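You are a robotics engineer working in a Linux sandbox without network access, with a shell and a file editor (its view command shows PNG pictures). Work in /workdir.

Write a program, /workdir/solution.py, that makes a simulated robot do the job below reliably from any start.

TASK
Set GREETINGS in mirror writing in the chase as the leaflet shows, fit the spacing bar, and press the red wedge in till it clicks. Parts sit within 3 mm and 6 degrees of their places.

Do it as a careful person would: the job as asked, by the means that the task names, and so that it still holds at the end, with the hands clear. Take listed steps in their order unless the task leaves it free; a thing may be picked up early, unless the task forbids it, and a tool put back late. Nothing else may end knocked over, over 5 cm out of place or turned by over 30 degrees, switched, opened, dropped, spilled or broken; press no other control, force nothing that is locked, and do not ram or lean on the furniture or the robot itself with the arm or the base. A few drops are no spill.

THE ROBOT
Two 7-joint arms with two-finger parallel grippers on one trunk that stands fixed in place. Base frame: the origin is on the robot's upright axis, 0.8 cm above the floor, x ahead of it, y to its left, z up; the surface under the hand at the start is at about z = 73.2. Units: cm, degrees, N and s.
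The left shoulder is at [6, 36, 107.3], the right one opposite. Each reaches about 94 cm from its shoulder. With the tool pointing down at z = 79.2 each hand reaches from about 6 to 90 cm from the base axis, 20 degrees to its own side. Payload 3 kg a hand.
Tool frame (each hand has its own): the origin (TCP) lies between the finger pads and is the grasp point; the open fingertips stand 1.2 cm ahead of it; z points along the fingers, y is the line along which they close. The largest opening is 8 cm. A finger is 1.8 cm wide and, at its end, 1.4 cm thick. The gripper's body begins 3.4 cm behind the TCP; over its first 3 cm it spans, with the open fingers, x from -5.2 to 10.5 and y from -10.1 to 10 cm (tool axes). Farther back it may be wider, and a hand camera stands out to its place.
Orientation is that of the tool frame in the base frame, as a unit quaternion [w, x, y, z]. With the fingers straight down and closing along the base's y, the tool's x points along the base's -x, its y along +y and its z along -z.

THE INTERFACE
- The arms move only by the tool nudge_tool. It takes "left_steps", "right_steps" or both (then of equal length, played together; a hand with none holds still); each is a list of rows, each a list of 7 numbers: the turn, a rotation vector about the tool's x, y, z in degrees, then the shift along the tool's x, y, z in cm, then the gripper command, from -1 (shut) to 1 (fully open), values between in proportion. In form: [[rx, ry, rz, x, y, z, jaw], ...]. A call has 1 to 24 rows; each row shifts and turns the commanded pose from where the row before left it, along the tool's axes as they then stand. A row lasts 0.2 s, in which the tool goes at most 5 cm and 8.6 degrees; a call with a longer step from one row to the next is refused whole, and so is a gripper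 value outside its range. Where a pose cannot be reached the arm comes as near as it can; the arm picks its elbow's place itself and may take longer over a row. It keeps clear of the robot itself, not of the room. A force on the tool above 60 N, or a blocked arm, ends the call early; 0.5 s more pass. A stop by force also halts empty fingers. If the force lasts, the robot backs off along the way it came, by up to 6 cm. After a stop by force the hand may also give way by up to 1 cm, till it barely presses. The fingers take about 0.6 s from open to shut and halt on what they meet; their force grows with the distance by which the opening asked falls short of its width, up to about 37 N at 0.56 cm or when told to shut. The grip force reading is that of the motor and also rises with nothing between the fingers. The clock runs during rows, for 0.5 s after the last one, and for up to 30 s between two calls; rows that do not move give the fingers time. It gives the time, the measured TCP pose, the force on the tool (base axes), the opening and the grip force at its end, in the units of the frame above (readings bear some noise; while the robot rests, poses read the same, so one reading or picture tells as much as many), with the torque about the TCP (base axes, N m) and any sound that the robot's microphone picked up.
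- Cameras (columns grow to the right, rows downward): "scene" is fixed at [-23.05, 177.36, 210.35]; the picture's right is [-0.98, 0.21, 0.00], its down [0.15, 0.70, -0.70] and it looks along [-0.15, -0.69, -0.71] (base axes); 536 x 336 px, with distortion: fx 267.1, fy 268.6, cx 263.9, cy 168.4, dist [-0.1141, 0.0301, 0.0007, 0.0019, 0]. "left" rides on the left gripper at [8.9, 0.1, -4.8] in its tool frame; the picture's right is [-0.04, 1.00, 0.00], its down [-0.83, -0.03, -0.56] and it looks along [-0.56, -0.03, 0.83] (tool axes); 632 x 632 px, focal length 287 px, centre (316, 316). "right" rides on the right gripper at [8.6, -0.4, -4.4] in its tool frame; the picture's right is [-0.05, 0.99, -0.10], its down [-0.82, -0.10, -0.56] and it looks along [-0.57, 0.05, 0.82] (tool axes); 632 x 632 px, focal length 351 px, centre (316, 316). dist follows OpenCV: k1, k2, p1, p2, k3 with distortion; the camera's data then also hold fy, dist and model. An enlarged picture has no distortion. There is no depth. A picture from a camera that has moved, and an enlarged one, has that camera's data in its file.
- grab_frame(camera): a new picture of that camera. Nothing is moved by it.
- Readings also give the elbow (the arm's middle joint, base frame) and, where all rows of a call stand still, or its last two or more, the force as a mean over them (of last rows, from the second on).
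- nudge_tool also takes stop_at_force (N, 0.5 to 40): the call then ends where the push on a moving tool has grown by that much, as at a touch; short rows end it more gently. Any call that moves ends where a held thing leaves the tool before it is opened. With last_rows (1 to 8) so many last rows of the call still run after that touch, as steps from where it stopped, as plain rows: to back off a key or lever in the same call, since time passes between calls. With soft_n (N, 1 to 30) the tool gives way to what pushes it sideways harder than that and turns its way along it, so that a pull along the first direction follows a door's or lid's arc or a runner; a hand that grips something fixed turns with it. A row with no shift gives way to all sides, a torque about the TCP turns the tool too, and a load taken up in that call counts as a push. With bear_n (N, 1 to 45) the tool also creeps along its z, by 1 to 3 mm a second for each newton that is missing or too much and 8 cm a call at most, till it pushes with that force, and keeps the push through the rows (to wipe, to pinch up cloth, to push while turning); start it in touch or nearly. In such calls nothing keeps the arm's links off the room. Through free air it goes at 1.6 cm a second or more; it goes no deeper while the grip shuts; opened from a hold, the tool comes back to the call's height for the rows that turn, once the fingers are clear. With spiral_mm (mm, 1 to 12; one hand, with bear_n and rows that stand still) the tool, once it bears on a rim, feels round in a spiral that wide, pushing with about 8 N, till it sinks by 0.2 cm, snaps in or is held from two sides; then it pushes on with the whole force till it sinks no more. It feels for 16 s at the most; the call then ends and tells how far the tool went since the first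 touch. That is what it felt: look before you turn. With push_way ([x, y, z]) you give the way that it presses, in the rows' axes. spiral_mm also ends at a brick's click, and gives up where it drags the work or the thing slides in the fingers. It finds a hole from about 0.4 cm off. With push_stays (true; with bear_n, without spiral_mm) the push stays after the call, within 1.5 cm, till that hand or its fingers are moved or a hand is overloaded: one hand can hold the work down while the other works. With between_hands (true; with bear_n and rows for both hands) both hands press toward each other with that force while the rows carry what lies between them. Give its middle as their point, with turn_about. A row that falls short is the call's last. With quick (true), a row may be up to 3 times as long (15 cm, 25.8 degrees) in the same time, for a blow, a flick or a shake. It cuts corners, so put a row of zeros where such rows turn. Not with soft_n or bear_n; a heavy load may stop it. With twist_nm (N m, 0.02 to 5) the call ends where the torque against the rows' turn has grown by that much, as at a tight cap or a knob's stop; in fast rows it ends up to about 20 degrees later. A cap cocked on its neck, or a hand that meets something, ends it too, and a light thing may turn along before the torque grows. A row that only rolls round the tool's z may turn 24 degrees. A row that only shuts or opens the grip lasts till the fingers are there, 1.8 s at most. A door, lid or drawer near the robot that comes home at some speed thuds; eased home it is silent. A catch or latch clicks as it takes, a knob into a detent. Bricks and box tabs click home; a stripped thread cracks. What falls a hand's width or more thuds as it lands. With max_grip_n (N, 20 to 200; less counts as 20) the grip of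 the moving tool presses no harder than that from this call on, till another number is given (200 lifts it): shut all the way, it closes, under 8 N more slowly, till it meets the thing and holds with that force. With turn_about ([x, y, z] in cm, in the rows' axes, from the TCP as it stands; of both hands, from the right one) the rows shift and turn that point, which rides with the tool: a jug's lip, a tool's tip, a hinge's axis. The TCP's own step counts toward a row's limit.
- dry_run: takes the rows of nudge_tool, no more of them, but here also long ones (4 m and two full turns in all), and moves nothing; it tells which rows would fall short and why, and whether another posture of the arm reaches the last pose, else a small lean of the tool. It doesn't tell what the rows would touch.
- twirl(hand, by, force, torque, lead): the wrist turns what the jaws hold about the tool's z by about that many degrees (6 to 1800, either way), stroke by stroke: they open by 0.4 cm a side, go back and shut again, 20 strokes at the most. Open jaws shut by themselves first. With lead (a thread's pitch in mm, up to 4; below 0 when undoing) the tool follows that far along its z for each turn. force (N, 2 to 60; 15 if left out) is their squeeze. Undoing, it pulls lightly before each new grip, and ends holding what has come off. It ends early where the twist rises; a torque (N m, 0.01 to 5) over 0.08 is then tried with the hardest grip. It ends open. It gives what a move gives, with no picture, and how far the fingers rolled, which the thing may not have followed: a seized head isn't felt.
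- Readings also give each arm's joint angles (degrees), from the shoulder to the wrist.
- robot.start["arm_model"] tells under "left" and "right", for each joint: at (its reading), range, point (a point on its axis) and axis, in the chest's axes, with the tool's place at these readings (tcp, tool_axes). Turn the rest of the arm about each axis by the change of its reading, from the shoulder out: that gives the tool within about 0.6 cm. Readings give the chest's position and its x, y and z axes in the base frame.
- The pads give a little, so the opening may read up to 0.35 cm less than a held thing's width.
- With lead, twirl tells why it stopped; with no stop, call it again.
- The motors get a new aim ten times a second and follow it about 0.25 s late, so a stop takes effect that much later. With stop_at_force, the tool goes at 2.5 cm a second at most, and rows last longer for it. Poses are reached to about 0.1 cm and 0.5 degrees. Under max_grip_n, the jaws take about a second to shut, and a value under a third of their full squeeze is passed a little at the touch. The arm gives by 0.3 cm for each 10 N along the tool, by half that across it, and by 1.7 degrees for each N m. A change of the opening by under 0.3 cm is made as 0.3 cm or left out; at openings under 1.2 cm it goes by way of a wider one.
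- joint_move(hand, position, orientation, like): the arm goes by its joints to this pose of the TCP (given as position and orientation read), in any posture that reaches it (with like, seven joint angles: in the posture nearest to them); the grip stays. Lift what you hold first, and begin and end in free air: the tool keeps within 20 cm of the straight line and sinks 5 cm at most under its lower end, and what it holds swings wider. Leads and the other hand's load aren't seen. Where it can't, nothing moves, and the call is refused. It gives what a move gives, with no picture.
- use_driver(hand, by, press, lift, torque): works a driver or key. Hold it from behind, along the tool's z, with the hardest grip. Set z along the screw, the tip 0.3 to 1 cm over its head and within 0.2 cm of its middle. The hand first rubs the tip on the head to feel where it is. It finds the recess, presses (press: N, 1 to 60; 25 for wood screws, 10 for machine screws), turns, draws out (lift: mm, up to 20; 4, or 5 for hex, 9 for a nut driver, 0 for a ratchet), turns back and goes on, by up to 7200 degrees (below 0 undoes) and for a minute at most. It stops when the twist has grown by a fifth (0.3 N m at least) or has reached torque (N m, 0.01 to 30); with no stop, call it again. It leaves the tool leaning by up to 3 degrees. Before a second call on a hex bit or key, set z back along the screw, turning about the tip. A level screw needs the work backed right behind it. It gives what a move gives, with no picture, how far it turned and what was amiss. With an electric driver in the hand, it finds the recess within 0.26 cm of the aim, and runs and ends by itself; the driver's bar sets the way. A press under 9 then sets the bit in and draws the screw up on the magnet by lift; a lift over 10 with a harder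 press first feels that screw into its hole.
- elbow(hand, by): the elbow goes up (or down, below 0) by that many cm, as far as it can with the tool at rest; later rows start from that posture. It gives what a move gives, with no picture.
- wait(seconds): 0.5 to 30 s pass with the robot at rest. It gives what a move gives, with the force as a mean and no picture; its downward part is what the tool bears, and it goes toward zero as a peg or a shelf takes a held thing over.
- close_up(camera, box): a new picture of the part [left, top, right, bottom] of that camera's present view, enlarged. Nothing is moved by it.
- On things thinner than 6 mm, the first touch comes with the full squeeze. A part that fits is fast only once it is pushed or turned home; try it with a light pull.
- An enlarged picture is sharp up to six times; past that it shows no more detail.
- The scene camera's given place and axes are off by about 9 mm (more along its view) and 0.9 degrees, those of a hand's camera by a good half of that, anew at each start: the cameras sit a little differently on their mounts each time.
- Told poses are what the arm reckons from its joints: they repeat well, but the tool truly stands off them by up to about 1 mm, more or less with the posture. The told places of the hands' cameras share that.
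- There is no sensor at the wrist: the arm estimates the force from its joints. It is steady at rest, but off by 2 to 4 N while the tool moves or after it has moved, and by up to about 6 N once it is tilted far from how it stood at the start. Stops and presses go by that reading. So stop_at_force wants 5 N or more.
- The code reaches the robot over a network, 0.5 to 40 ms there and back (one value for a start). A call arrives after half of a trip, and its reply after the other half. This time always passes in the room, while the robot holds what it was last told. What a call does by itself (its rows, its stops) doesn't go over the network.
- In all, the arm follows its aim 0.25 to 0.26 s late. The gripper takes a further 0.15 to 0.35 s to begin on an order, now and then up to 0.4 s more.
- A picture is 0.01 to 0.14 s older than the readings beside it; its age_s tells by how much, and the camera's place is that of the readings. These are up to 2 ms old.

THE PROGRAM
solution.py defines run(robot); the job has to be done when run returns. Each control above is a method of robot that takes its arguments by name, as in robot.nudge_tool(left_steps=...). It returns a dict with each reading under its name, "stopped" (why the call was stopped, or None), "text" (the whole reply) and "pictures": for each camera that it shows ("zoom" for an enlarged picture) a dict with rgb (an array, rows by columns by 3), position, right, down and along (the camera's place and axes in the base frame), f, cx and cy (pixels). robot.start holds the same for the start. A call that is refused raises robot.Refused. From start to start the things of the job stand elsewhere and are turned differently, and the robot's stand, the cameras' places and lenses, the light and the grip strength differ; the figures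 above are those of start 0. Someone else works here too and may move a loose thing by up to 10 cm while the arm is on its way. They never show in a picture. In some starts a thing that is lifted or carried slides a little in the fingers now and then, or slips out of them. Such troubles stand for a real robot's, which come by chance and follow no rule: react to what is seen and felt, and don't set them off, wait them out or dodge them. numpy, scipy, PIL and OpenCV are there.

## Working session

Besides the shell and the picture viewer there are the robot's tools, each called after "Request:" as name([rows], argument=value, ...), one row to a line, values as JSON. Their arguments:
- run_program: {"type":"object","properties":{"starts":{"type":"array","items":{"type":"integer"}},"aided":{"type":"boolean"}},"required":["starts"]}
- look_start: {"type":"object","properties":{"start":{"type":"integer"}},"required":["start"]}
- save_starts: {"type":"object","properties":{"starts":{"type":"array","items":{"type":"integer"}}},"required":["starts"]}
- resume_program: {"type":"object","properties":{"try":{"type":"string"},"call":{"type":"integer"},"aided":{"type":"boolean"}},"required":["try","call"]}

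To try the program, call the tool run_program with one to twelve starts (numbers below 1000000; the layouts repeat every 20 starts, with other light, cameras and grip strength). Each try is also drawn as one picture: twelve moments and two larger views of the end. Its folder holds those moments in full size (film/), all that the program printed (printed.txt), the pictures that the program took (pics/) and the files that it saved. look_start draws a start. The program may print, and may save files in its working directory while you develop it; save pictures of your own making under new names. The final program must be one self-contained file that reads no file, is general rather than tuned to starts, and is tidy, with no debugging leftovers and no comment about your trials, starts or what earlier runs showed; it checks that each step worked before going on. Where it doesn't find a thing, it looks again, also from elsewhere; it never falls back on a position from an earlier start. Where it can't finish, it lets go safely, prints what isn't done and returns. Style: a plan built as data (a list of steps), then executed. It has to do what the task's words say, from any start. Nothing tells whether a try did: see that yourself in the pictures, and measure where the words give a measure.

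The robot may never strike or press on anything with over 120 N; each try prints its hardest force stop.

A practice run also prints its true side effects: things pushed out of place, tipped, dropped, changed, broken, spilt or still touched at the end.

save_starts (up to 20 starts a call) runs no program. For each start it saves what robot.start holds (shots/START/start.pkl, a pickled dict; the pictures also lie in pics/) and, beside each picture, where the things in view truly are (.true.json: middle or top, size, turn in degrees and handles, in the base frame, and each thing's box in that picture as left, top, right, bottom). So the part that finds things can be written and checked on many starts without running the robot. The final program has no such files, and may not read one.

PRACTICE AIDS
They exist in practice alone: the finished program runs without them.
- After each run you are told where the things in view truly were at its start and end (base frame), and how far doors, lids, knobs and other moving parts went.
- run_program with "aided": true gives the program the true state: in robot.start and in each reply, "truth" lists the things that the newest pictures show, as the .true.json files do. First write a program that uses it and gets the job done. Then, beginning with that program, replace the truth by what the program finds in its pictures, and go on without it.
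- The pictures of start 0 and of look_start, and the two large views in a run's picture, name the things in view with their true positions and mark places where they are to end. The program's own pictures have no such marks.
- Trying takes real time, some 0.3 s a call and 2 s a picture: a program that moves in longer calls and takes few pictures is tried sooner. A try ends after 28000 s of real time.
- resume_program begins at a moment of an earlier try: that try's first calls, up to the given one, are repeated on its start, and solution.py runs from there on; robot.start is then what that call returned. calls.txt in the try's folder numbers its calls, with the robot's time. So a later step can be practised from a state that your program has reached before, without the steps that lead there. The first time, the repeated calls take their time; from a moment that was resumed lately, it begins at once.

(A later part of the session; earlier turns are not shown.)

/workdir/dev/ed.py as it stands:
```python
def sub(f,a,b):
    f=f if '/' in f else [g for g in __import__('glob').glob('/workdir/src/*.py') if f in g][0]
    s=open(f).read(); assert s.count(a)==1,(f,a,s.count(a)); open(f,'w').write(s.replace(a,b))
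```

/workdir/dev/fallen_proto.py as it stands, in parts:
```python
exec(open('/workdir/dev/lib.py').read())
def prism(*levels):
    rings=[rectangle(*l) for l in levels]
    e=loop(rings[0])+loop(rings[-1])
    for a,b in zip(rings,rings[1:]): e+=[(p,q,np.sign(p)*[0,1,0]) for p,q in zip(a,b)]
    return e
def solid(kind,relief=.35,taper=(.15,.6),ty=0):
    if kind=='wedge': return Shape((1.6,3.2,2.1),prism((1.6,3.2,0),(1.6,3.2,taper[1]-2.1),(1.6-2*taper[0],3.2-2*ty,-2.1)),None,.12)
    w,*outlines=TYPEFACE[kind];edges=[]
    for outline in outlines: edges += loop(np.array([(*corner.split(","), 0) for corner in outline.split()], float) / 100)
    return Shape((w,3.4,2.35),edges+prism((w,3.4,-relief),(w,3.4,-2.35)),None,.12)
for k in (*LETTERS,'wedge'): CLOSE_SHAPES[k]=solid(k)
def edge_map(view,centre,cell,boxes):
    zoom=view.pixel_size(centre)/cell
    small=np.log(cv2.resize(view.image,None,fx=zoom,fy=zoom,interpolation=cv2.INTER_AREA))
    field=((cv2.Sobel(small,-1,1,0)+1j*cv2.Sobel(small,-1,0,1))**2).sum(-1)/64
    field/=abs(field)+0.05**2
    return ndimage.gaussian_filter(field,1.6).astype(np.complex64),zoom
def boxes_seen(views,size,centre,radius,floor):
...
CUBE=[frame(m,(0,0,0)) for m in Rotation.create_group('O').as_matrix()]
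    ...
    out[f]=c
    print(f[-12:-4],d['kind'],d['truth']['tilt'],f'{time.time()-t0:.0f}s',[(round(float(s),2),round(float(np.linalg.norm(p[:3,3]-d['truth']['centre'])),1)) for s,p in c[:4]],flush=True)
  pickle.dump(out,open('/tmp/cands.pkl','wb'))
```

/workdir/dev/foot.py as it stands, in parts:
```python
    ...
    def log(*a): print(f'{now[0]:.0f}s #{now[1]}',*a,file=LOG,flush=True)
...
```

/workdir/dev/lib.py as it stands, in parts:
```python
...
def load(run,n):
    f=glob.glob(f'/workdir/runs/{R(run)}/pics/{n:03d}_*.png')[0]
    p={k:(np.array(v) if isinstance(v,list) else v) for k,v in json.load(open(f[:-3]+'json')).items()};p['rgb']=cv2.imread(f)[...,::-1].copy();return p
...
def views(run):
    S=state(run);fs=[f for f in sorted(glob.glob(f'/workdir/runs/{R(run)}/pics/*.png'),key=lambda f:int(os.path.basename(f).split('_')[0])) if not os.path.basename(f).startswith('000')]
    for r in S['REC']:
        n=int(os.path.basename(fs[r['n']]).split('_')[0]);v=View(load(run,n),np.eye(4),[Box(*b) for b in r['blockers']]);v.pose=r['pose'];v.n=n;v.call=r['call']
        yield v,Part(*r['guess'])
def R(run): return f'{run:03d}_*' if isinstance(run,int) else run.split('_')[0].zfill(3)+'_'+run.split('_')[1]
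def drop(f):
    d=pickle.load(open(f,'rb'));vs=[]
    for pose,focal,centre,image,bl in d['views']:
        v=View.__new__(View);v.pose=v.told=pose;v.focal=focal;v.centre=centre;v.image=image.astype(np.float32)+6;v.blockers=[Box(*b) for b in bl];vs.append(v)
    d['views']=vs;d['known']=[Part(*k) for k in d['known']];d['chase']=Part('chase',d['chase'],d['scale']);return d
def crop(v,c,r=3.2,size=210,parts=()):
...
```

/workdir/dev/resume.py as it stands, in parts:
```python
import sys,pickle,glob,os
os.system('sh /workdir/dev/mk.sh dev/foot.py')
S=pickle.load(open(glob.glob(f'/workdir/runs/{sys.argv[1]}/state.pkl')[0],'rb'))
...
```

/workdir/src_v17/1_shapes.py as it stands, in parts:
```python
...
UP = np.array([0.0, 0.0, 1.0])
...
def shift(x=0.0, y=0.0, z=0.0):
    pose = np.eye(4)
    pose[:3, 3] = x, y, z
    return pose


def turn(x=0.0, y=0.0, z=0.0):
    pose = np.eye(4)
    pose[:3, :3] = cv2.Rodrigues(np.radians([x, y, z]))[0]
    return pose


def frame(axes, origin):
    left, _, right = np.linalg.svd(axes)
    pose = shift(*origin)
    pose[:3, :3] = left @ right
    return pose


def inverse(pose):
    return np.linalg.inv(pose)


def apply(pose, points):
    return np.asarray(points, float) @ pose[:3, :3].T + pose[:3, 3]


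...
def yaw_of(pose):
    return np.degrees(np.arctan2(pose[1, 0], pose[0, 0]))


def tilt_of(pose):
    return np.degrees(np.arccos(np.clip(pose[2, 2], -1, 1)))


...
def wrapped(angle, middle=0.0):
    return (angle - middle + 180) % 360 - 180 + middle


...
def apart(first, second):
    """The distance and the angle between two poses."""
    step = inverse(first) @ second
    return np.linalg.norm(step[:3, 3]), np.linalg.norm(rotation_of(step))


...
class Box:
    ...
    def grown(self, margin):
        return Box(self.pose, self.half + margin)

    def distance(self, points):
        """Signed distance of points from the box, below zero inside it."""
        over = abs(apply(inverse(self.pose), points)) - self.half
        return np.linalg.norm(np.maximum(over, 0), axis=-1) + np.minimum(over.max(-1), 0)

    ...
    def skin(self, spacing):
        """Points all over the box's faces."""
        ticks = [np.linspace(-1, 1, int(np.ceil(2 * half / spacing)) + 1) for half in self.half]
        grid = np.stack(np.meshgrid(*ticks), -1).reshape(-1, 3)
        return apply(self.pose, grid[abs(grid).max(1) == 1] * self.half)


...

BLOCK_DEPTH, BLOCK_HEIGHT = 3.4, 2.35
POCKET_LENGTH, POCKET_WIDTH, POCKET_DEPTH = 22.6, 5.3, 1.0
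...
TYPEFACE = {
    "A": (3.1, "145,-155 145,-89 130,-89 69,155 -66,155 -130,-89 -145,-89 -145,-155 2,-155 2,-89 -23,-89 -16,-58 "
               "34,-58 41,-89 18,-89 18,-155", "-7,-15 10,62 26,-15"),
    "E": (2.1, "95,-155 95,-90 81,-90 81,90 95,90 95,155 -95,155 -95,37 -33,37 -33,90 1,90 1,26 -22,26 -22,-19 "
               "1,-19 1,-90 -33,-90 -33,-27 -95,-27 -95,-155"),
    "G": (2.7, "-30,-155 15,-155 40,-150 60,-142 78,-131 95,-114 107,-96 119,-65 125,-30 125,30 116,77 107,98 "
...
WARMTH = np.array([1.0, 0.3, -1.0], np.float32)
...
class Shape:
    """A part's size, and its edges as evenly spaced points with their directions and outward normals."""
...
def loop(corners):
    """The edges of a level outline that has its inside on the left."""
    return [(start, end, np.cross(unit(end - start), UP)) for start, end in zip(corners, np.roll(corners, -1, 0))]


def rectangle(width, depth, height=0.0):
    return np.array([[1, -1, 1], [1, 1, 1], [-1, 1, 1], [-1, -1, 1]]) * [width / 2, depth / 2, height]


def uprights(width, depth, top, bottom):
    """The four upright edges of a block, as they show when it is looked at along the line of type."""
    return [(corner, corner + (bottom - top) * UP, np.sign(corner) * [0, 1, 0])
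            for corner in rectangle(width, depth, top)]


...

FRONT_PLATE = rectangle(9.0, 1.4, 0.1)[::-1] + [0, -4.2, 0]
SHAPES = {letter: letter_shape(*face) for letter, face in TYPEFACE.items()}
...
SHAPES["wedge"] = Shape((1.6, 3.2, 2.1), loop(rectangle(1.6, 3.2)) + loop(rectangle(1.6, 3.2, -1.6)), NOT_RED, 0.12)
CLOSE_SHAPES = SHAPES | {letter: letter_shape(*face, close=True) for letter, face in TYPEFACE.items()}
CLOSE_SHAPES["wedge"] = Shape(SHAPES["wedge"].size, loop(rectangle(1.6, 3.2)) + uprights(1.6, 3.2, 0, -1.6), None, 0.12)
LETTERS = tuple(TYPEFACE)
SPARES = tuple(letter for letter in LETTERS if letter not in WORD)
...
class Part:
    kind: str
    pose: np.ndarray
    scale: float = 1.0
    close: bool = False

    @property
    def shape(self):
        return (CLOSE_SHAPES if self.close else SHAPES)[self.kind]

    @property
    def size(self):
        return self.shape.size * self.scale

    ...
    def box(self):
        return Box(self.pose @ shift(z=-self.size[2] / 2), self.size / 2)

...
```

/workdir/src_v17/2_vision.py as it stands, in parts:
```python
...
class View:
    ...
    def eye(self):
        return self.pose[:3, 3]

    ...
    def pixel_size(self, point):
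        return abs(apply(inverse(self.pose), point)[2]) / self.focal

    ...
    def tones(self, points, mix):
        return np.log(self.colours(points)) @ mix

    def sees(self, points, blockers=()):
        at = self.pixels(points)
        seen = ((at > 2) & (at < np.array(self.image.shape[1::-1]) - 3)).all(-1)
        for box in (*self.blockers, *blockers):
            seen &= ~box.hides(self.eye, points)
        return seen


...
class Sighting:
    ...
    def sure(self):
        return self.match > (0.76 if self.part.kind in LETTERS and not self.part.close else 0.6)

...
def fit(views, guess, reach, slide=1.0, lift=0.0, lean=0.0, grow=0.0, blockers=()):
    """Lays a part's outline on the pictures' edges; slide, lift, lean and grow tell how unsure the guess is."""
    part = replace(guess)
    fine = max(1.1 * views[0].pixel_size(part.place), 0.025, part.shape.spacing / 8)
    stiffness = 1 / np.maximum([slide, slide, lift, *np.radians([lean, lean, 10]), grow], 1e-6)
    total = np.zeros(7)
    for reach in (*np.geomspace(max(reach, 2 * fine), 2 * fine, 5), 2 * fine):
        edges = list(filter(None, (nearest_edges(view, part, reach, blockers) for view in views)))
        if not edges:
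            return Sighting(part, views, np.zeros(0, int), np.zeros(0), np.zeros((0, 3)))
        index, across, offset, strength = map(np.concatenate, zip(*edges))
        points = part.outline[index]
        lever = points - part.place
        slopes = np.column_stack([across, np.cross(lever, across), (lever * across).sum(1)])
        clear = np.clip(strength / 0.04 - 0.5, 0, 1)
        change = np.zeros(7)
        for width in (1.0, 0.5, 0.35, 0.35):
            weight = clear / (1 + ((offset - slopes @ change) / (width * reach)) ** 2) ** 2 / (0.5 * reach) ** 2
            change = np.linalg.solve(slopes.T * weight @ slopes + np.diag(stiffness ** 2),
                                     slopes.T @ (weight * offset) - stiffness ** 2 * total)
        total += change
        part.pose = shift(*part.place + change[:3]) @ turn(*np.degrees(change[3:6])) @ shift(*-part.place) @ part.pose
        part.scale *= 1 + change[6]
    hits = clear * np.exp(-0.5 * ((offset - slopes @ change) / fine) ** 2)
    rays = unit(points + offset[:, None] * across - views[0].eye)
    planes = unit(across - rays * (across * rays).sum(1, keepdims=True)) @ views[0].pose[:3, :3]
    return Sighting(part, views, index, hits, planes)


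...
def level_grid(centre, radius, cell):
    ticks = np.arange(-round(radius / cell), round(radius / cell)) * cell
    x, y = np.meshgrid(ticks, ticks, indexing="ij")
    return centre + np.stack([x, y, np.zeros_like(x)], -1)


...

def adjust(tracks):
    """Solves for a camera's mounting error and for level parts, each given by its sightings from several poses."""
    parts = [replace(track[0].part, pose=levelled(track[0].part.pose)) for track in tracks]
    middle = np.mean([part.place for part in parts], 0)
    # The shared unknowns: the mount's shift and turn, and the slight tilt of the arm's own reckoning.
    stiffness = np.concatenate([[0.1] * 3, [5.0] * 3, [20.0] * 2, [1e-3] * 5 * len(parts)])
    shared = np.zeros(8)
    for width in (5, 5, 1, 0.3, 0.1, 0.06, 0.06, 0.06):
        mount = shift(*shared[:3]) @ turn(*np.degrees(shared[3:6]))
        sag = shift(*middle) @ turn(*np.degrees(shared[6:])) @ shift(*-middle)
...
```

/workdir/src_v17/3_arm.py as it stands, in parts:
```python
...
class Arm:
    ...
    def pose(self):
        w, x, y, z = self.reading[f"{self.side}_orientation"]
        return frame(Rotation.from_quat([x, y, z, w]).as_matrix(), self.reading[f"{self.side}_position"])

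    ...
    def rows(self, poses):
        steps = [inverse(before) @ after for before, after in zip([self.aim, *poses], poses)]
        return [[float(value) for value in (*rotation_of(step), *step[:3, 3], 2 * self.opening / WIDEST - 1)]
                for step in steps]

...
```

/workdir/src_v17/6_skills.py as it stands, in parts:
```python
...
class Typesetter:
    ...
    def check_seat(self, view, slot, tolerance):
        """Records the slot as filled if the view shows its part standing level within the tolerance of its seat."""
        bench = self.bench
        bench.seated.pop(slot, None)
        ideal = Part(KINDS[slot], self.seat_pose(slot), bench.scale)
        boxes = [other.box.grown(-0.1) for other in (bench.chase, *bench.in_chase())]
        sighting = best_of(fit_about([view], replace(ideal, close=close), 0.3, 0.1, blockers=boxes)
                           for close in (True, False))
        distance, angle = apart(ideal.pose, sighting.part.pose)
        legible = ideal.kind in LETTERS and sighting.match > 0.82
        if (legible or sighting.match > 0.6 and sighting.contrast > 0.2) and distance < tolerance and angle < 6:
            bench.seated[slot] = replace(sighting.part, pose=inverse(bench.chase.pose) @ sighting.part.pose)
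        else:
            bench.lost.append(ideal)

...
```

```bash
cd /workdir && cat > dev/fallen2.py <<'E'
__name__='x'
exec(open('/workdir/dev/fallen_proto.py').read())
C=pickle.load(open('/tmp/cands.pkl','rb'));res={}
for f,c in C.items():
    d=drop(f);t0=time.time();P=Part(d['kind'],np.eye(4),d['scale'],True);views=d['views']
    rel=.35*(d['kind'] in LETTERS)
    up=shift(z=(P.size[2]+rel)/2)
    bl=[k.box.grown(-.1) for k in d['known']]
    sz=P.shape.size-[0,0,rel]
    CLOSE_SHAPES['box']=Shape(sz,prism((*sz[:2],0),(*sz[:2],-sz[2])),None,.2)
    o=dict(lift=1,lean=20,blockers=bl)
    r=sorted((fit(views,Part('box',p@shift(z=sz[2]/2),d['scale'],True),.4,**o) for _,p in c[:15]),key=lambda s:-s.match)
    fin=sorted((fit(views,replace(P,pose=s.part.box.pose@q@up),.2,**o) for s in r[:2] for q in CUBE),key=lambda s:-s.match)
    b=fin[0];alt=next(s for s in fin if s.part.pose[:3,2]@b.part.pose[:3,2]<.7)
    res[f]=b.part.pose
    print(f[-12:-4],d['kind'],d['truth']['tilt'],f'{time.time()-t0:.0f}s',[(round(float(s.match),2),round(float(np.linalg.norm(s.part.box.pose[:3,3]-d['truth']['centre'])),1)) for s in r[:3]],f'=> m{b.match:.2f} alt {alt.match:.2f} tilt {tilt_of(b.part.pose):.0f}',np.round(b.part.box.pose[:3,3]-d['truth']['centre'],1),f"{wrapped(yaw_of(b.part.pose)-d['truth']['yaw']):.0f}",flush=True)
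pickle.dump(res,open('/tmp/res.pkl','wb'))
E
timeout 570 python3 dev/fallen2.py
```

```text
56/drop0 wedge 90 4s [(0.58, 0.2), (0.56, 1.6), (0.56, 7.4)] => m0.88 alt 0.77 tilt 90 [-0.1  0.   0. ] -40
56/drop1 I 0 4s [(0.71, 0.2), (0.66, 0.3), (0.61, 4.4)] => m0.77 alt 0.74 tilt 2 [-0.1  0.  -0. ] -0
56/drop2 N 90 5s [(0.8, 0.3), (0.79, 0.3), (0.6, 3.8)] => m0.80 alt 0.72 tilt 90 [-0.1 -0.  -0. ] 180
56/drop3 T 0 4s [(0.6, 0.2), (0.59, 2.9), (0.55, 9.2)] => m0.84 alt 0.83 tilt 180 [-0.1  0.  -0.3] 180
56/drop4 S 180 4s [(0.58, 10.7), (0.57, 10.9), (0.55, 11.8)] => m0.63 alt 0.62 tilt 151 [ 8.3 -6.8  0.4] -11
57/drop0 I 90 5s [(0.85, 0.1), (0.62, 5.5), (0.6, 9.8)] => m0.87 alt 0.77 tilt 89 [ 0.  -0.1  0. ] 149
57/drop1 wedge 90 4s [(0.78, 0.1), (0.6, 7.0), (0.59, 2.9)] => m0.87 alt 0.74 tilt 90 [ 0.  -0.1  0. ] -15
57/drop2 E 0 5s [(0.84, 6.3), (0.83, 6.3), (0.59, 6.5)] => m0.85 alt 0.68 tilt 180 [-0.9  6.2  0.1] -97
57/drop3 T 90 4s [(0.71, 0.1), (0.67, 0.2), (0.6, 0.6)] => m0.74 alt 0.71 tilt 92 [-0.   0.   0.1] -0
57/drop4 N 90 5s [(0.76, 0.3), (0.68, 10.0), (0.61, 10.3)] => m0.73 alt 0.69 tilt 90 [ 0.  -0.1 -0. ] -180
57/drop5 R 90 5s [(0.65, 5.3), (0.64, 0.2), (0.57, 7.9)] => m0.69 alt 0.66 tilt 179 [-0.1 -0.1  0. ] 1
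58/drop0 I 0 4s [(0.78, 0.1), (0.77, 0.1), (0.56, 9.3)] => m0.80 alt 0.75 tilt 180 [ 0.   0.  -0.3] 0
58/drop1 wedge 90 4s [(0.69, 8.5), (0.63, 8.4), (0.6, 8.9)] => m0.68 alt 0.68 tilt 22 [7.5 3.3 2.3] -14
58/drop2 T 0 5s [(0.76, 0.2), (0.66, 7.1), (0.63, 7.7)] => m0.81 alt 0.78 tilt 180 [-0.  -0.  -0.3] -0
58/drop3 E 0 4s [(0.53, 0.2), (0.5, 2.8), (0.48, 5.4)] => m0.82 alt 0.82 tilt 180 [-0.   0.  -0.2] -1
58/drop4 N 173 5s [(0.86, 0.2), (0.57, 9.0), (0.49, 8.5)] => m0.87 alt 0.61 tilt 173 [ 0. -0.  0.] 0
58/drop5 S 90 4s [(0.84, 0.2), (0.65, 6.9), (0.61, 4.0)] => m0.84 alt 0.74 tilt 90 [-0.  0. -0.] -0
59/drop0 I 19 4s [(0.79, 0.2), (0.46, 7.5), (0.46, 2.2)] => m0.87 alt 0.79 tilt 19 [-0.1 -0.1  0.1] -0
59/drop1 wedge 90 4s [(0.82, 0.1), (0.51, 5.5), (0.49, 6.0)] => m0.93 alt 0.77 tilt 89 [-0.  -0.1  0. ] -162
59/drop2 N 0 5s [(0.83, 0.2), (0.45, 1.5), (0.43, 4.4)] => m0.85 alt 0.84 tilt 179 [ 0.  -0.1 -0.3] -180
59/drop3 E 90 5s [(0.73, 0.1), (0.73, 0.1), (0.54, 10.5)] => m0.84 alt 0.76 tilt 90 [-0. -0. -0.] 32
59/drop4 T 90 4s [(0.82, 11.6), (0.53, 8.6), (0.53, 3.3)] => m0.83 alt 0.76 tilt 179 [ -3.7 -11.   -0.2] 144
59/drop5 G 180 5s [(0.84, 0.2), (0.6, 10.7), (0.57, 5.2)] => m0.86 alt 0.67 tilt 180 [-0.  -0.1 -0. ] 0
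60/drop0 I 48 4s [(0.77, 0.2), (0.62, 5.2), (0.59, 5.0)] => m0.79 alt 0.78 tilt 132 [-0.   0.2 -0.3] 0
60/drop1 wedge 90 4s [(0.8, 0.1), (0.58, 9.2), (0.4, 6.3)] => m0.86 alt 0.79 tilt 89 [ 0.   0.1 -0.1] -130
60/drop2 N 90 5s [(0.52, 0.3), (0.52, 1.1), (0.51, 0.6)] => m0.56 alt 0.55 tilt 161 [ 0.2  0.2 -0. ] 177
60/drop3 G 90 4s [(0.58, 0.2), (0.55, 9.7), (0.5, 3.9)] => m0.63 alt 0.62 tilt 92 [-0.  -0.   0.2] 74
60/drop4 E 180 4s [(0.61, 14.0), (0.48, 0.4), (0.47, 13.8)] => m0.60 alt 0.60 tilt 97 [13.8 -2.7  0.8] 78
61/drop0 wedge 0 4s [(0.76, 0.1), (0.46, 2.6), (0.46, 3.0)] => m0.83 alt 0.67 tilt 1 [0. 0. 0.] 180
61/drop1 I 105 4s [(0.71, 0.1), (0.67, 3.4), (0.63, 4.6)] => m0.79 alt 0.67 tilt 105 [-0.  0.  0.] 179
61/drop2 N 90 5s [(0.75, 0.1), (0.58, 6.7), (0.57, 1.4)] => m0.75 alt 0.68 tilt 90 [-0.   0.1  0.1] 1
61/drop3 S 90 5s [(0.65, 0.2), (0.53, 4.8), (0.51, 0.6)] => m0.71 alt 0.66 tilt 90 [-0.   0.1 -0.1] -97
61/drop4 E 23 5s [(0.69, 0.1), (0.56, 0.6), (0.55, 0.8)] => m0.82 alt 0.75 tilt 23 [-0.   0.   0.1] -0
```

```bash
cd /workdir && cat > /tmp/t.py <<'E'
__name__='x'
exec(open('/workdir/dev/fallen_proto.py').read())
C=pickle.load(open('/tmp/cands.pkl','rb'));rows=[]
for f,c in C.items():
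    if f[-12:-4] not in('56/drop4','58/drop1','60/drop2','60/drop3','60/drop4','57/drop5','59/drop4','57/drop2'): continue
    d=drop(f);P=Part(d['kind'],np.eye(4),d['scale'],True);views=d['views']
    rel=.35*(d['kind'] in LETTERS);sz=P.shape.size-[0,0,rel]
    CLOSE_SHAPES['box']=Shape(sz,prism((*sz[:2],0),(*sz[:2],-sz[2])),None,.2)
    p=next(p for _,p in c if np.linalg.norm(p[:3,3]-d['truth']['centre'])<2.5)
    g=Part('box',p@shift(z=sz[2]/2),d['scale'],True);ms=[]
    for i in range(4):
        s=fit(views,g,.4,lift=1,lean=20);g=s.part;ms.append(round(s.match,2))
    print(f[-12:-4],np.array(ms))
    rows.append(np.hstack([crop(v,d['truth']['centre'],size=190,parts=[g]) for v in views]))
cv2.imwrite('out/a.png',np.hstack([np.vstack(rows[:4]),np.vstack(rows[4:])]))
E
python3 /tmp/t.py
```

```text
56/drop4 [0.52 0.51 0.51 0.51]
57/drop2 [0.57 0.54 0.58 0.57]
57/drop5 [0.64 0.65 0.64 0.65]
58/drop1 [0.54 0.78 0.78 0.78]
59/drop4 [0.57 0.65 0.63 0.63]
60/drop2 [0.52 0.51 0.55 0.57]
60/drop3 [0.56 0.6  0.76 0.76]
60/drop4 [0.4  0.48 0.75 0.75]
```

View /workdir/out/a.png

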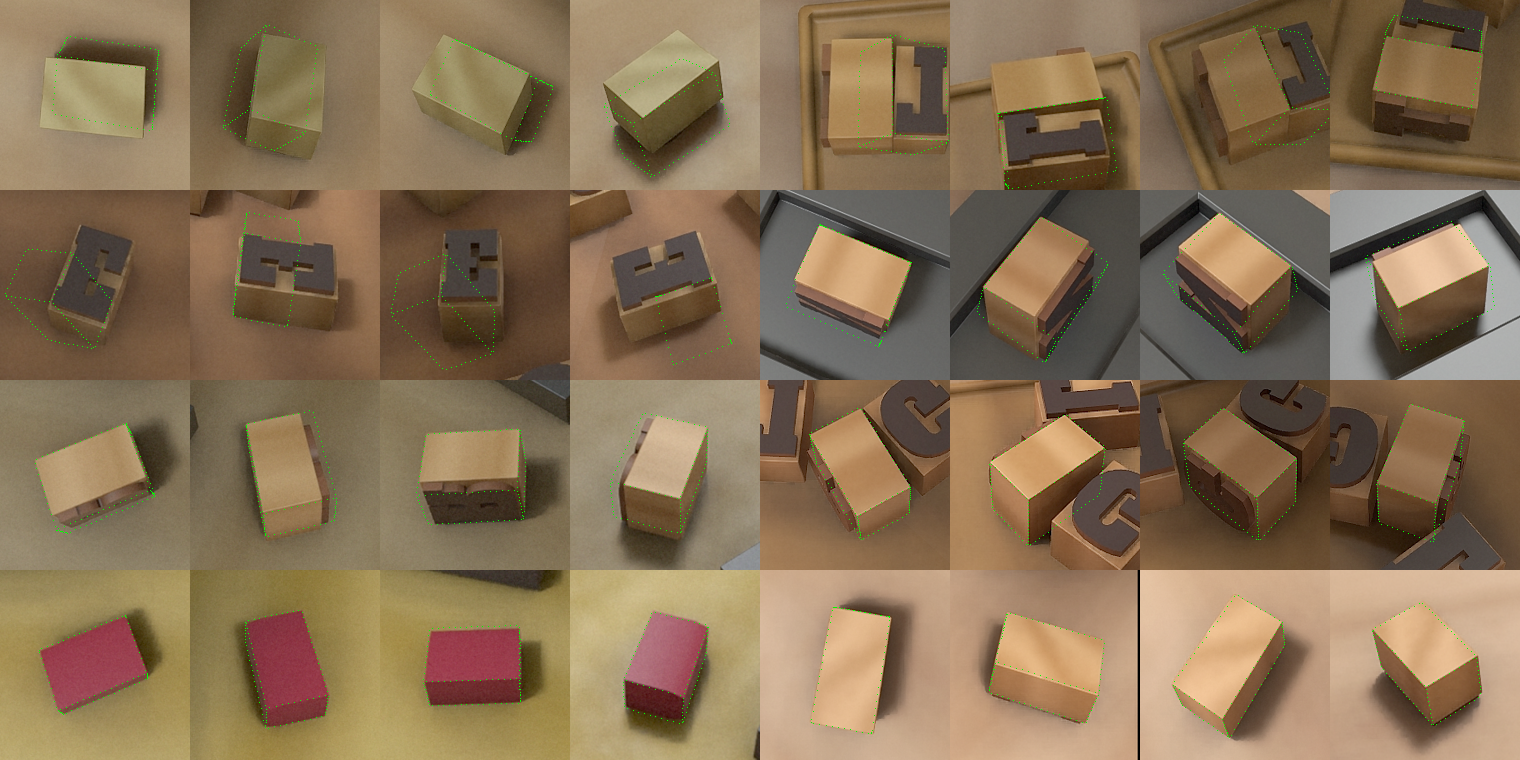

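```bash
cd /workdir && python3 - <<'E'
exec(open('dev/ed.py').read())
s=open('src/1_shapes.py').read()
a=s.index('def uprights(');b=s.index('FRONT_PLATE =')
s=s[:a]+'''def prism(*levels):
    """The edges of a block that has these cross-sections, each given as width, depth and height."""
    sections = [rectangle(*level) for level in levels]
    uprights = [(top, bottom, np.sign(top) * [0, 1, 0])
                for upper, lower in zip(sections, sections[1:]) for top, bottom in zip(upper, lower)]
    return loop(sections[0]) + uprights + loop(sections[-1])


def letter_shape(width, *outlines, solid=False):
    """The inked face alone, or with all the edges of its block, behind which anything may lie."""
    edges = prism((width, BLOCK_DEPTH, -RELIEF), (width, BLOCK_DEPTH, -BLOCK_HEIGHT)) if solid else []
    for outline in outlines:
        edges += loop(np.array([(*corner.split(","), 0) for corner in outline.split()], float) / 100)
    return Shape((width, BLOCK_DEPTH, BLOCK_HEIGHT), edges, None if solid else WARMTH, 0.12)


'''+s[b:]
a=s.index('CLOSE_SHAPES =');b=s.index('LETTERS = tuple')
s=s[:a]+'''SOLIDS = SHAPES | {letter: letter_shape(*face, solid=True) for letter, face in TYPEFACE.items()}
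SOLIDS["wedge"] = Shape((1.6, 3.2, 2.1), prism((1.6, 3.2, 0), (1.6, 3.2, -1.5), (1.3, 3.2, -2.1)), None, 0.12)
'''+s[b:]
s=s.replace('BLOCK_DEPTH, BLOCK_HEIGHT = 3.4, 2.35','BLOCK_DEPTH, BLOCK_HEIGHT, RELIEF = 3.4, 2.35, 0.35').replace('close: bool','solid: bool').replace('(CLOSE_SHAPES if self.close','(SOLIDS if self.solid')
open('src/1_shapes.py','w').write(s)
import glob,re
for f in glob.glob('src/[2-9]*.py')+['dev/foot.py','dev/seattest.py']:
    s=open(f).read()
    s=s.replace('part.close','part.solid').replace('g.close','g.solid').replace('close=close','solid=solid').replace('for close in','for solid in').replace('close=','solid=')
    open(f,'w').write(s)
sub('2_','''def adjust(tracks):
''','''def thin_edges(view, centre):
    """The picture's edges as complex numbers with doubled angles, on a coarse grid, and that grid's scale."""
    zoom = view.pixel_size(centre) / 0.1
    small = (45 * np.log(cv2.resize(view.image, None, fx=zoom, fy=zoom, interpolation=cv2.INTER_AREA))).astype(np.uint8)
    field = ((cv2.Sobel(small, cv2.CV_32F, 1, 0) + 1j * cv2.Sobel(small, cv2.CV_32F, 0, 1)) ** 2).sum(-1)
    field *= (cv2.Canny(small, 8, 16, L2gradient=True) > 0) / (abs(field) + 200)
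    return ndimage.gaussian_filter(field, 1.8), zoom


def rough_boxes(views, size, centre, radius):
    """Poses in which a box of this size roughly matches the views, however it lies; the best first."""
    shape = Shape(size, prism((*size[:2], size[2] / 2), (*size[:2], -size[2] / 2)), None, 1.0, 3)
    turns = np.array([(turn(z=yaw) @ turn(x=roll) @ turn(y=pitch))[:3, :3] for yaw in range(0, 360, 15)
                      for roll in np.linspace(0, 90, 5) for pitch in np.arange(0, 180 if roll < 90 else 1, 22.5)])
    points, tangents = shape.points @ turns.swapaxes(1, 2), shape.tangents @ turns.swapaxes(1, 2)
    faces = np.sign(shape.points) * np.isclose(abs(shape.points), size / 2)
    cube = np.mgrid[-0.8:1:0.4, -0.8:1:0.4, -1.4:2.5:0.55].reshape(3, -1).T
    fields = [thin_edges(view, centre) for view in views]
    found = []
    for tile in level_grid(centre + [1, 1, 0], radius, 2).reshape(-1, 3):
        if not all(view.sees(tile) for view in views[:2]):
            continue
        score = 0
        for view, (field, zoom) in zip(views, fields):
            at = view.pixels(tile + points)
            along = (view.pixels(tile + points + 0.1 * tangents) - at) @ [1, 1j]
            shown = (faces * ((view.eye - tile) @ turns)[:, None] > 0).any(-1)
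            stencil = -(abs(along) / along) ** 2 * shown / shown.sum(1, keepdims=True) * view.sees(tile)
            middles, offsets = (np.round(pixels * zoom).astype(int) @ [1, field.shape[1]]
                                for pixels in (view.pixels(tile + cube), at - view.pixels(tile)))
            score += np.einsum("pom,om->po", field.take(middles[:, None, None] + offsets, mode="clip"),
                               stencil.astype(np.complex64)).real
        place, turned = np.unravel_index(score.argmax(), score.shape)
        found.append((score.max(), frame(turns[turned], tile + cube[place])))
    return [pose for _, pose in sorted(found, key=lambda entry: -entry[0])]


def inkiness(views, part, blockers):
    """From 1 where the letter's face looks inked to -1 where it looks like the wood of its block; 0 if it is hidden."""
    if part.kind not in LETTERS:
        return 0.0
    face = SHAPES[part.kind]
    ink = apply(part.pose, (face.points - 0.2 * face.normals) * part.scale)
    wood = part.box.skin(0.5)
    wood = wood[(part.place - wood) @ part.pose[:3, 2] > 1.5 * RELIEF]
    inks, woods = (np.concatenate([view.tones(points[None], WARMTH)[0][view.sees(points, [*blockers, part.core])]
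                                   for view in views]) for points in (ink, wood))
    return np.clip((np.median(woods) - inks) / 0.15 - 1.5, -1, 1).mean() if len(inks) and len(woods) else 0.0


def find_fallen(views, lost, centre, radius, others):
    """A lost block on whichever face it lies, or wherever it leans, clear of the boxes of the others; or None."""
    relief = RELIEF if lost.kind in LETTERS else 0.0
    to_face = shift(z=(lost.size[2] + relief) / 2)
    blockers = [box.grown(-0.1) for box in others if box.distance(centre) < radius + 3]
    poses = [pose for pose in rough_boxes(views, lost.size - relief * UP, centre, radius)
             if all(box.distance(pose[:3, 3]) > 0 for box in blockers)][:8]
    for reach in (0.45, 0.35, 0.2):
        guesses = [replace(lost, pose=pose @ frame(axes, 0 * UP) @ to_face, solid=True)
                   for pose in poses for axes in Rotation.create_group("O").as_matrix()]
        sightings = [fit(views, guess, reach, lift=1.0, lean=20, blockers=blockers) for guess in guesses]
        sightings.sort(key=lambda each: -min(1, each.visible + 0.3) * each.match
                       - 0.15 * inkiness(views, each.part, blockers))
        poses = [sighting.part.pose @ inverse(to_face) for sighting in sightings[:3]]
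    return sightings[0].part if sightings[0].match > 0.7 else None


def adjust(tracks):
''')
sub('2_','fine = max(1.1 * views[0].pixel_size(part.place), 0.025, part.shape.spacing / 8)','fine = max(1.1 * views[0].pixel_size(part.place), 0.015 + 0.01 * len(views), part.shape.spacing / 8)')
E
cat > dev/fallentest.py <<'E'
exec(open('/workdir/dev/lib.py').read())
_ink=inkiness;LAST=[]
_fit=fit
def fit(*a,**k):
    r=_fit(*a,**k);LAST.append(r);return r
def one(f):
    d=drop(f);t0=time.time();P=Part(d['kind'],np.eye(4),d['scale']);views=d['views'];LAST.clear()
    oth=[k.box for k in d['known']]
    p=find_fallen(views,P,d['centre'],9,oth)
    bl=[b.grown(-.1) for b in oth]
    L=sorted([(min(1,s.visible+.3)*s.match+.15*(i:=inkiness(views,s.part,bl)),i,s) for s in LAST[-72:]],key=lambda e:-e[0])
    b=L[0][2];alt=next(e for e in L if e[2].part.pose[:3,2]@b.part.pose[:3,2]<.7)
    print(f[-12:-4],d['kind'],d['truth']['tilt'],f'{time.time()-t0:.0f}s => m{b.match:.2f} v{b.visible:.2f} ink {L[0][1]:.1f} | alt {alt[2].match:.2f} {alt[1]:.1f} | tilt {tilt_of(b.part.pose):.0f}',np.round(b.part.box.pose[:3,3]-d['truth']['centre'],1),'' if p else 'NONE',flush=True)
    return f,b.part.pose
if __name__=='__main__':
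    from multiprocessing import Pool
    cv2.setNumThreads(1)
    fs=[f for f in sorted(glob.glob('/workdir/runs/018*/drop*.pkl')) if len(sys.argv)<2 or any(a in f for a in sys.argv[1:])]
    r=dict(Pool(2).map(one,fs,1))
    if len(sys.argv)<2: pickle.dump(r,open('/tmp/res.pkl','wb'))
E
OMP_NUM_THREADS=1 OPENBLAS_NUM_THREADS=1 python3 dev/fallentest.py
```

```text
56/drop0 wedge 90 25s => m0.93 v0.93 ink 0.0 | alt 0.87 0.0 | tilt 89 [-0.1  0.   0. ] 
56/drop1 I 0 29s => m0.82 v0.98 ink 1.0 | alt 0.78 0.0 | tilt 2 [-0.1  0.  -0. ] 
56/drop2 N 90 37s => m0.89 v0.94 ink 0.1 | alt 0.70 0.0 | tilt 90 [-0.1 -0.  -0. ] 
56/drop3 T 0 34s => m0.87 v1.00 ink 1.0 | alt 0.88 0.0 | tilt 0 [-0.1  0.  -0. ] 
57/drop0 I 90 30s => m0.91 v1.00 ink 1.0 | alt 0.82 0.8 | tilt 89 [ 0.  -0.1  0. ] 
56/drop4 S 180 32s => m0.90 v1.00 ink 0.0 | alt 0.72 -0.5 | tilt 179 [-0.  0.  0.] 
57/drop1 wedge 90 25s => m0.94 v1.00 ink 0.0 | alt 0.85 0.0 | tilt 90 [ 0.  -0.1  0. ] 
57/drop2 E 0 39s => m0.91 v1.00 ink 0.0 | alt 0.75 -0.3 | tilt 180 [-0.9  6.2  0.1] 
57/drop3 T 90 37s => m0.85 v0.95 ink -0.3 | alt 0.77 0.0 | tilt 91 [-0.   0.   0.1] 
57/drop4 N 90 35s => m0.76 v1.00 ink 0.9 | alt 0.74 0.5 | tilt 91 [ 9.4 -3.9 -0.7] 
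57/drop5 R 90 30s => m0.90 v1.00 ink 0.2 | alt 0.82 0.2 | tilt 90 [-0.1 -0.  -0. ] 
58/drop0 I 0 27s => m0.86 v1.00 ink 1.0 | alt 0.85 0.0 | tilt 0 [0. 0. 0.] 
58/drop1 wedge 90 23s => m0.92 v1.00 ink 0.0 | alt 0.84 0.0 | tilt 90 [ 0.  0. -0.] 
58/drop2 T 0 30s => m0.89 v1.00 ink 1.0 | alt 0.88 0.0 | tilt 0 [-0. -0. -0.] 
58/drop3 E 0 34s => m0.86 v1.00 ink 1.0 | alt 0.82 0.0 | tilt 0 [-0.   0.   0.1] 
58/drop4 N 173 36s => m0.93 v0.95 ink 0.0 | alt 0.69 -0.9 | tilt 173 [-0. -0.  0.] 
58/drop5 S 90 32s => m0.89 v1.00 ink 1.0 | alt 0.81 -0.1 | tilt 90 [-0.  0. -0.] 
59/drop0 I 19 29s => m0.90 v1.00 ink 1.0 | alt 0.85 0.0 | tilt 19 [-0.1 -0.1  0.1] 
59/drop1 wedge 90 22s => m0.96 v1.00 ink 0.0 | alt 0.86 0.0 | tilt 89 [-0.  -0.1  0. ] 
59/drop2 N 0 33s => m0.93 v1.00 ink 1.0 | alt 0.90 0.0 | tilt 0 [ 0.  -0.1 -0. ] 
59/drop3 E 90 35s => m0.88 v1.00 ink 0.4 | alt 0.81 0.0 | tilt 89 [-0. -0. -0.] 
59/drop4 T 90 32s => m0.88 v0.90 ink 0.3 | alt 0.87 0.0 | tilt 90 [-0.  -0.1 -0. ] 
59/drop5 G 180 36s => m0.93 v1.00 ink 0.0 | alt 0.77 -1.0 | tilt 180 [-0.  -0.1 -0. ] 
60/drop0 I 48 30s => m0.88 v0.97 ink 1.0 | alt 0.84 0.0 | tilt 48 [-0.  -0.  -0.1] 
60/drop1 wedge 90 24s => m0.92 v1.00 ink 0.0 | alt 0.89 0.0 | tilt 89 [ 0.   0.1 -0.1] 
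60/drop2 N 90 34s => m0.90 v1.00 ink 1.0 | alt 0.83 -0.3 | tilt 90 [ 0.   0.1 -0. ] 
60/drop3 G 90 32s => m0.84 v0.92 ink -0.3 | alt 0.75 0.0 | tilt 91 [-0.1 -0.1  0. ] 
61/drop0 wedge 0 25s => m0.90 v1.00 ink 0.0 | alt 0.75 0.0 | tilt 0 [0.  0.1 0. ] 
60/drop4 E 180 32s => m0.93 v1.00 ink 0.0 | alt 0.78 -0.0 | tilt 180 [-0.1  0.1 -0.1] 
61/drop1 I 105 28s => m0.90 v0.98 ink 1.0 | alt 0.77 0.7 | tilt 105 [-0.  0.  0.] 
61/drop2 N 90 36s => m0.86 v1.00 ink 0.6 | alt 0.78 -0.4 | tilt 90 [-0.   0.1  0.1] 
61/drop3 S 90 32s => m0.82 v1.00 ink 0.4 | alt 0.78 0.4 | tilt 90 [-0.   0.1 -0.1] 
61/drop4 E 23 32s => m0.87 v1.00 ink 1.0 | alt 0.79 0.9 | tilt 23 [-0.   0.   0.1] 
```

```bash
cd /workdir && cat > /tmp/t.py <<'E'
exec(open('/workdir/dev/lib.py').read())
r=pickle.load(open('/tmp/res.pkl','rb'));rows=[]
for f,pose in r.items():
    if f[-12:-4] not in('56/drop0','57/drop1','58/drop1','59/drop1','60/drop1','57/drop3','57/drop4','61/drop3'): continue
    d=drop(f);g=Part(d['kind'],pose,d['scale'],True)
    rows.append(np.hstack([crop(v,g.box.pose[:3,3],2.5,size=250,parts=[g]) for v in d['views'][1:]]))
cv2.imwrite('out/a.png',np.hstack([np.vstack(rows[:4]),np.vstack(rows[4:])]))
# shape parameters
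for rel in (.25,.3,.35,.4):
    RELIEF=rel;ms=[]
    for f,pose in r.items():
        d=drop(f)
        if d['kind']=='wedge': continue
        SOLIDS[d['kind']]=letter_shape(*TYPEFACE[d['kind']],solid=True)
        ms+=[fit([v],Part(d['kind'],pose,d['scale'],True),.1,lift=.1,lean=2).match for v in d['views']]
    print(rel,np.mean(ms))
for w,z,dd in ((1.3,1.5,3.2),(1.3,1.6,3.2),(1.2,1.5,3.2),(1.2,1.6,3.2),(1.4,1.5,3.2),(1.3,1.4,3.2),(1.3,1.5,3.0)):
    SOLIDS["wedge"] = Shape((1.6, 3.2, 2.1), prism((1.6, 3.2, 0), (1.6, 3.2, -z), (w, dd, -2.1)), None, 0.12);ms=[]
    for f,pose in r.items():
        d=drop(f)
        if d['kind']=='wedge': ms+=[fit([v],Part(d['kind'],pose,d['scale'],True),.1,lift=.1,lean=2).match for v in d['views']]
    print(w,z,dd,np.mean(ms))
E
python3 /tmp/t.py
```

```text
0.25 0.8652063039703348
0.3 0.9057137398538148
0.35 0.9005780490667681
0.4 0.8640673802519666
1.3 1.5 3.2 0.9566403518854574
1.3 1.6 3.2 0.9562586452564181
1.2 1.5 3.2 0.9568158338199598
1.2 1.6 3.2 0.9593420048055409
1.4 1.5 3.2 0.9478374495832264
1.3 1.4 3.2 0.954668910021241
1.3 1.5 3.0 0.9454967072787257
```

View /workdir/out/a.png

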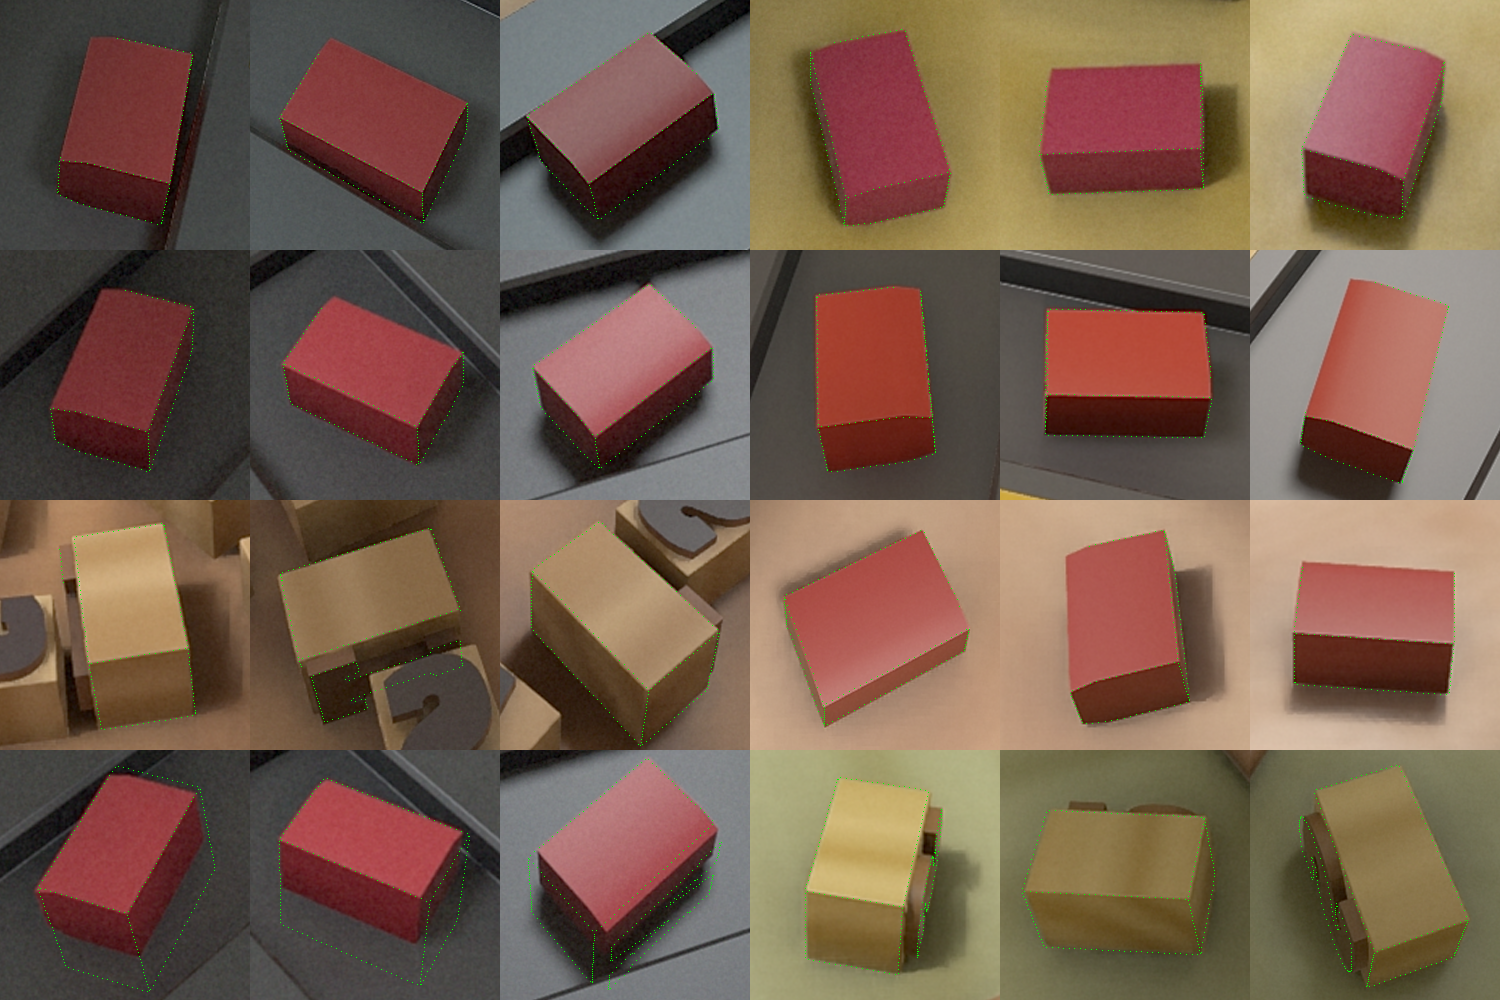

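```bash
cd /workdir && sed -i 's/RELIEF = 3.4, 2.35, 0.35/RELIEF = 3.4, 2.35, 0.32/; s/(1.6, 3.2, -1.5), (1.3, 3.2, -2.1)/(1.6, 3.2, -1.55), (1.25, 3.2, -2.1)/' src/1_shapes.py && cat > /tmp/t.py <<'E'
exec(open('/workdir/dev/lib.py').read())
O={};exec(open('/workdir/src_v17/1_shapes.py').read(),O)
NEW=dict(SOLIDS);out=[]
for run in ('17_start42','17_start45','17_start49','17_start50','17_start53','17_start54','17_start55'):
    L=open(glob.glob(f'runs/{R(run)}/log.txt')[0]).read()
    calls={int(c) for c in re.findall(r'#(\d+)   load',L)}
    for v,g in views(run):
        if v.call in calls and g.kind not in('bar','chase'):
            r=[]
            for S in (O['CLOSE_SHAPES'],NEW):
                SOLIDS.update(S);r.append(fit([v],g,.2,slide=.5,lift=.5,lean=10))
            out.append((g.kind,r[0].match,r[1].match,*apart(r[0].part.pose,r[1].part.pose),tilt_of(r[0].part.pose),tilt_of(r[1].part.pose)))
for k in sorted({o[0] for o in out}):
    a=np.array([o[1:] for o in out if o[0]==k]);print(k,len(a),'mean',a.mean(0).round(2),'min',a.min(0)[:2].round(2),'max',a.max(0)[2:].round(2))
E
python3 /tmp/t.py
```

```text
E 24 mean [0.9  0.92 0.02 0.9  0.88 0.41] min [0.74 0.88] max [ 0.21 11.05 10.2   0.9 ]
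G 19 mean [0.9  0.89 0.04 0.6  0.59 0.5 ] min [0.65 0.68] max [0.5  2.8  1.42 1.96]
I 12 mean [0.88 0.9  0.12 2.34 2.68 0.78] min [0.73 0.81] max [ 0.74 17.15 16.59  2.04]
N 7 mean [0.93 0.9  0.01 0.24 0.61 0.47] min [0.89 0.88] max [0.02 0.38 0.91 0.84]
R 10 mean [0.92 0.91 0.01 0.43 0.5  0.34] min [0.87 0.89] max [0.04 0.66 0.78 0.74]
S 9 mean [0.9  0.88 0.03 0.77 0.68 0.47] min [0.87 0.83] max [0.1  1.33 1.08 0.81]
T 11 mean [0.88 0.89 0.06 1.36 1.11 0.39] min [0.83 0.84] max [0.27 4.07 3.56 0.71]
wedge 7 mean [1.   1.   0.   0.03 0.26 0.26] min [1. 1.] max [0.   0.05 0.45 0.44]
```

```bash
cd /workdir && diff -rq src src_v17; grep -n "RELIEF =\|SOLIDS\[" src/1_shapes.py; grep -n "solid" src/[2-9]*.py | cut -c1-150
```

```text
Files src/1_shapes.py and src_v17/1_shapes.py differ
Files src/2_vision.py and src_v17/2_vision.py differ
Files src/6_skills.py and src_v17/6_skills.py differ
118:BLOCK_DEPTH, BLOCK_HEIGHT, RELIEF = 3.4, 2.35, 0.32
202:SOLIDS["wedge"] = Shape((1.6, 3.2, 2.1), prism((1.6, 3.2, 0), (1.6, 3.2, -1.55), (1.25, 3.2, -2.1)), None, 0.12)
src/2_vision.py:61:        return self.match > (0.76 if self.part.kind in LETTERS and not self.part.solid else 0.6)
src/2_vision.py:71:        part, view = replace(self.part, solid=False), self.view
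src/2_vision.py:309:        guesses = [replace(lost, pose=pose @ frame(axes, 0 * UP) @ to_face, solid=True)
src/6_skills.py:81:        sighting = best_of(fit_about([view], replace(ideal, solid=solid), 0.3, 0.1, blockers=boxes)
src/6_skills.py:82:                           for solid in (True, False))
src/6_skills.py:134:        arm.load = replace(part, pose=shift(y=-held[1, 3]) @ held, solid=True)
src/6_skills.py:140:        part = replace(arm.load, pose=levelled(arm.held.pose), solid=False)
```

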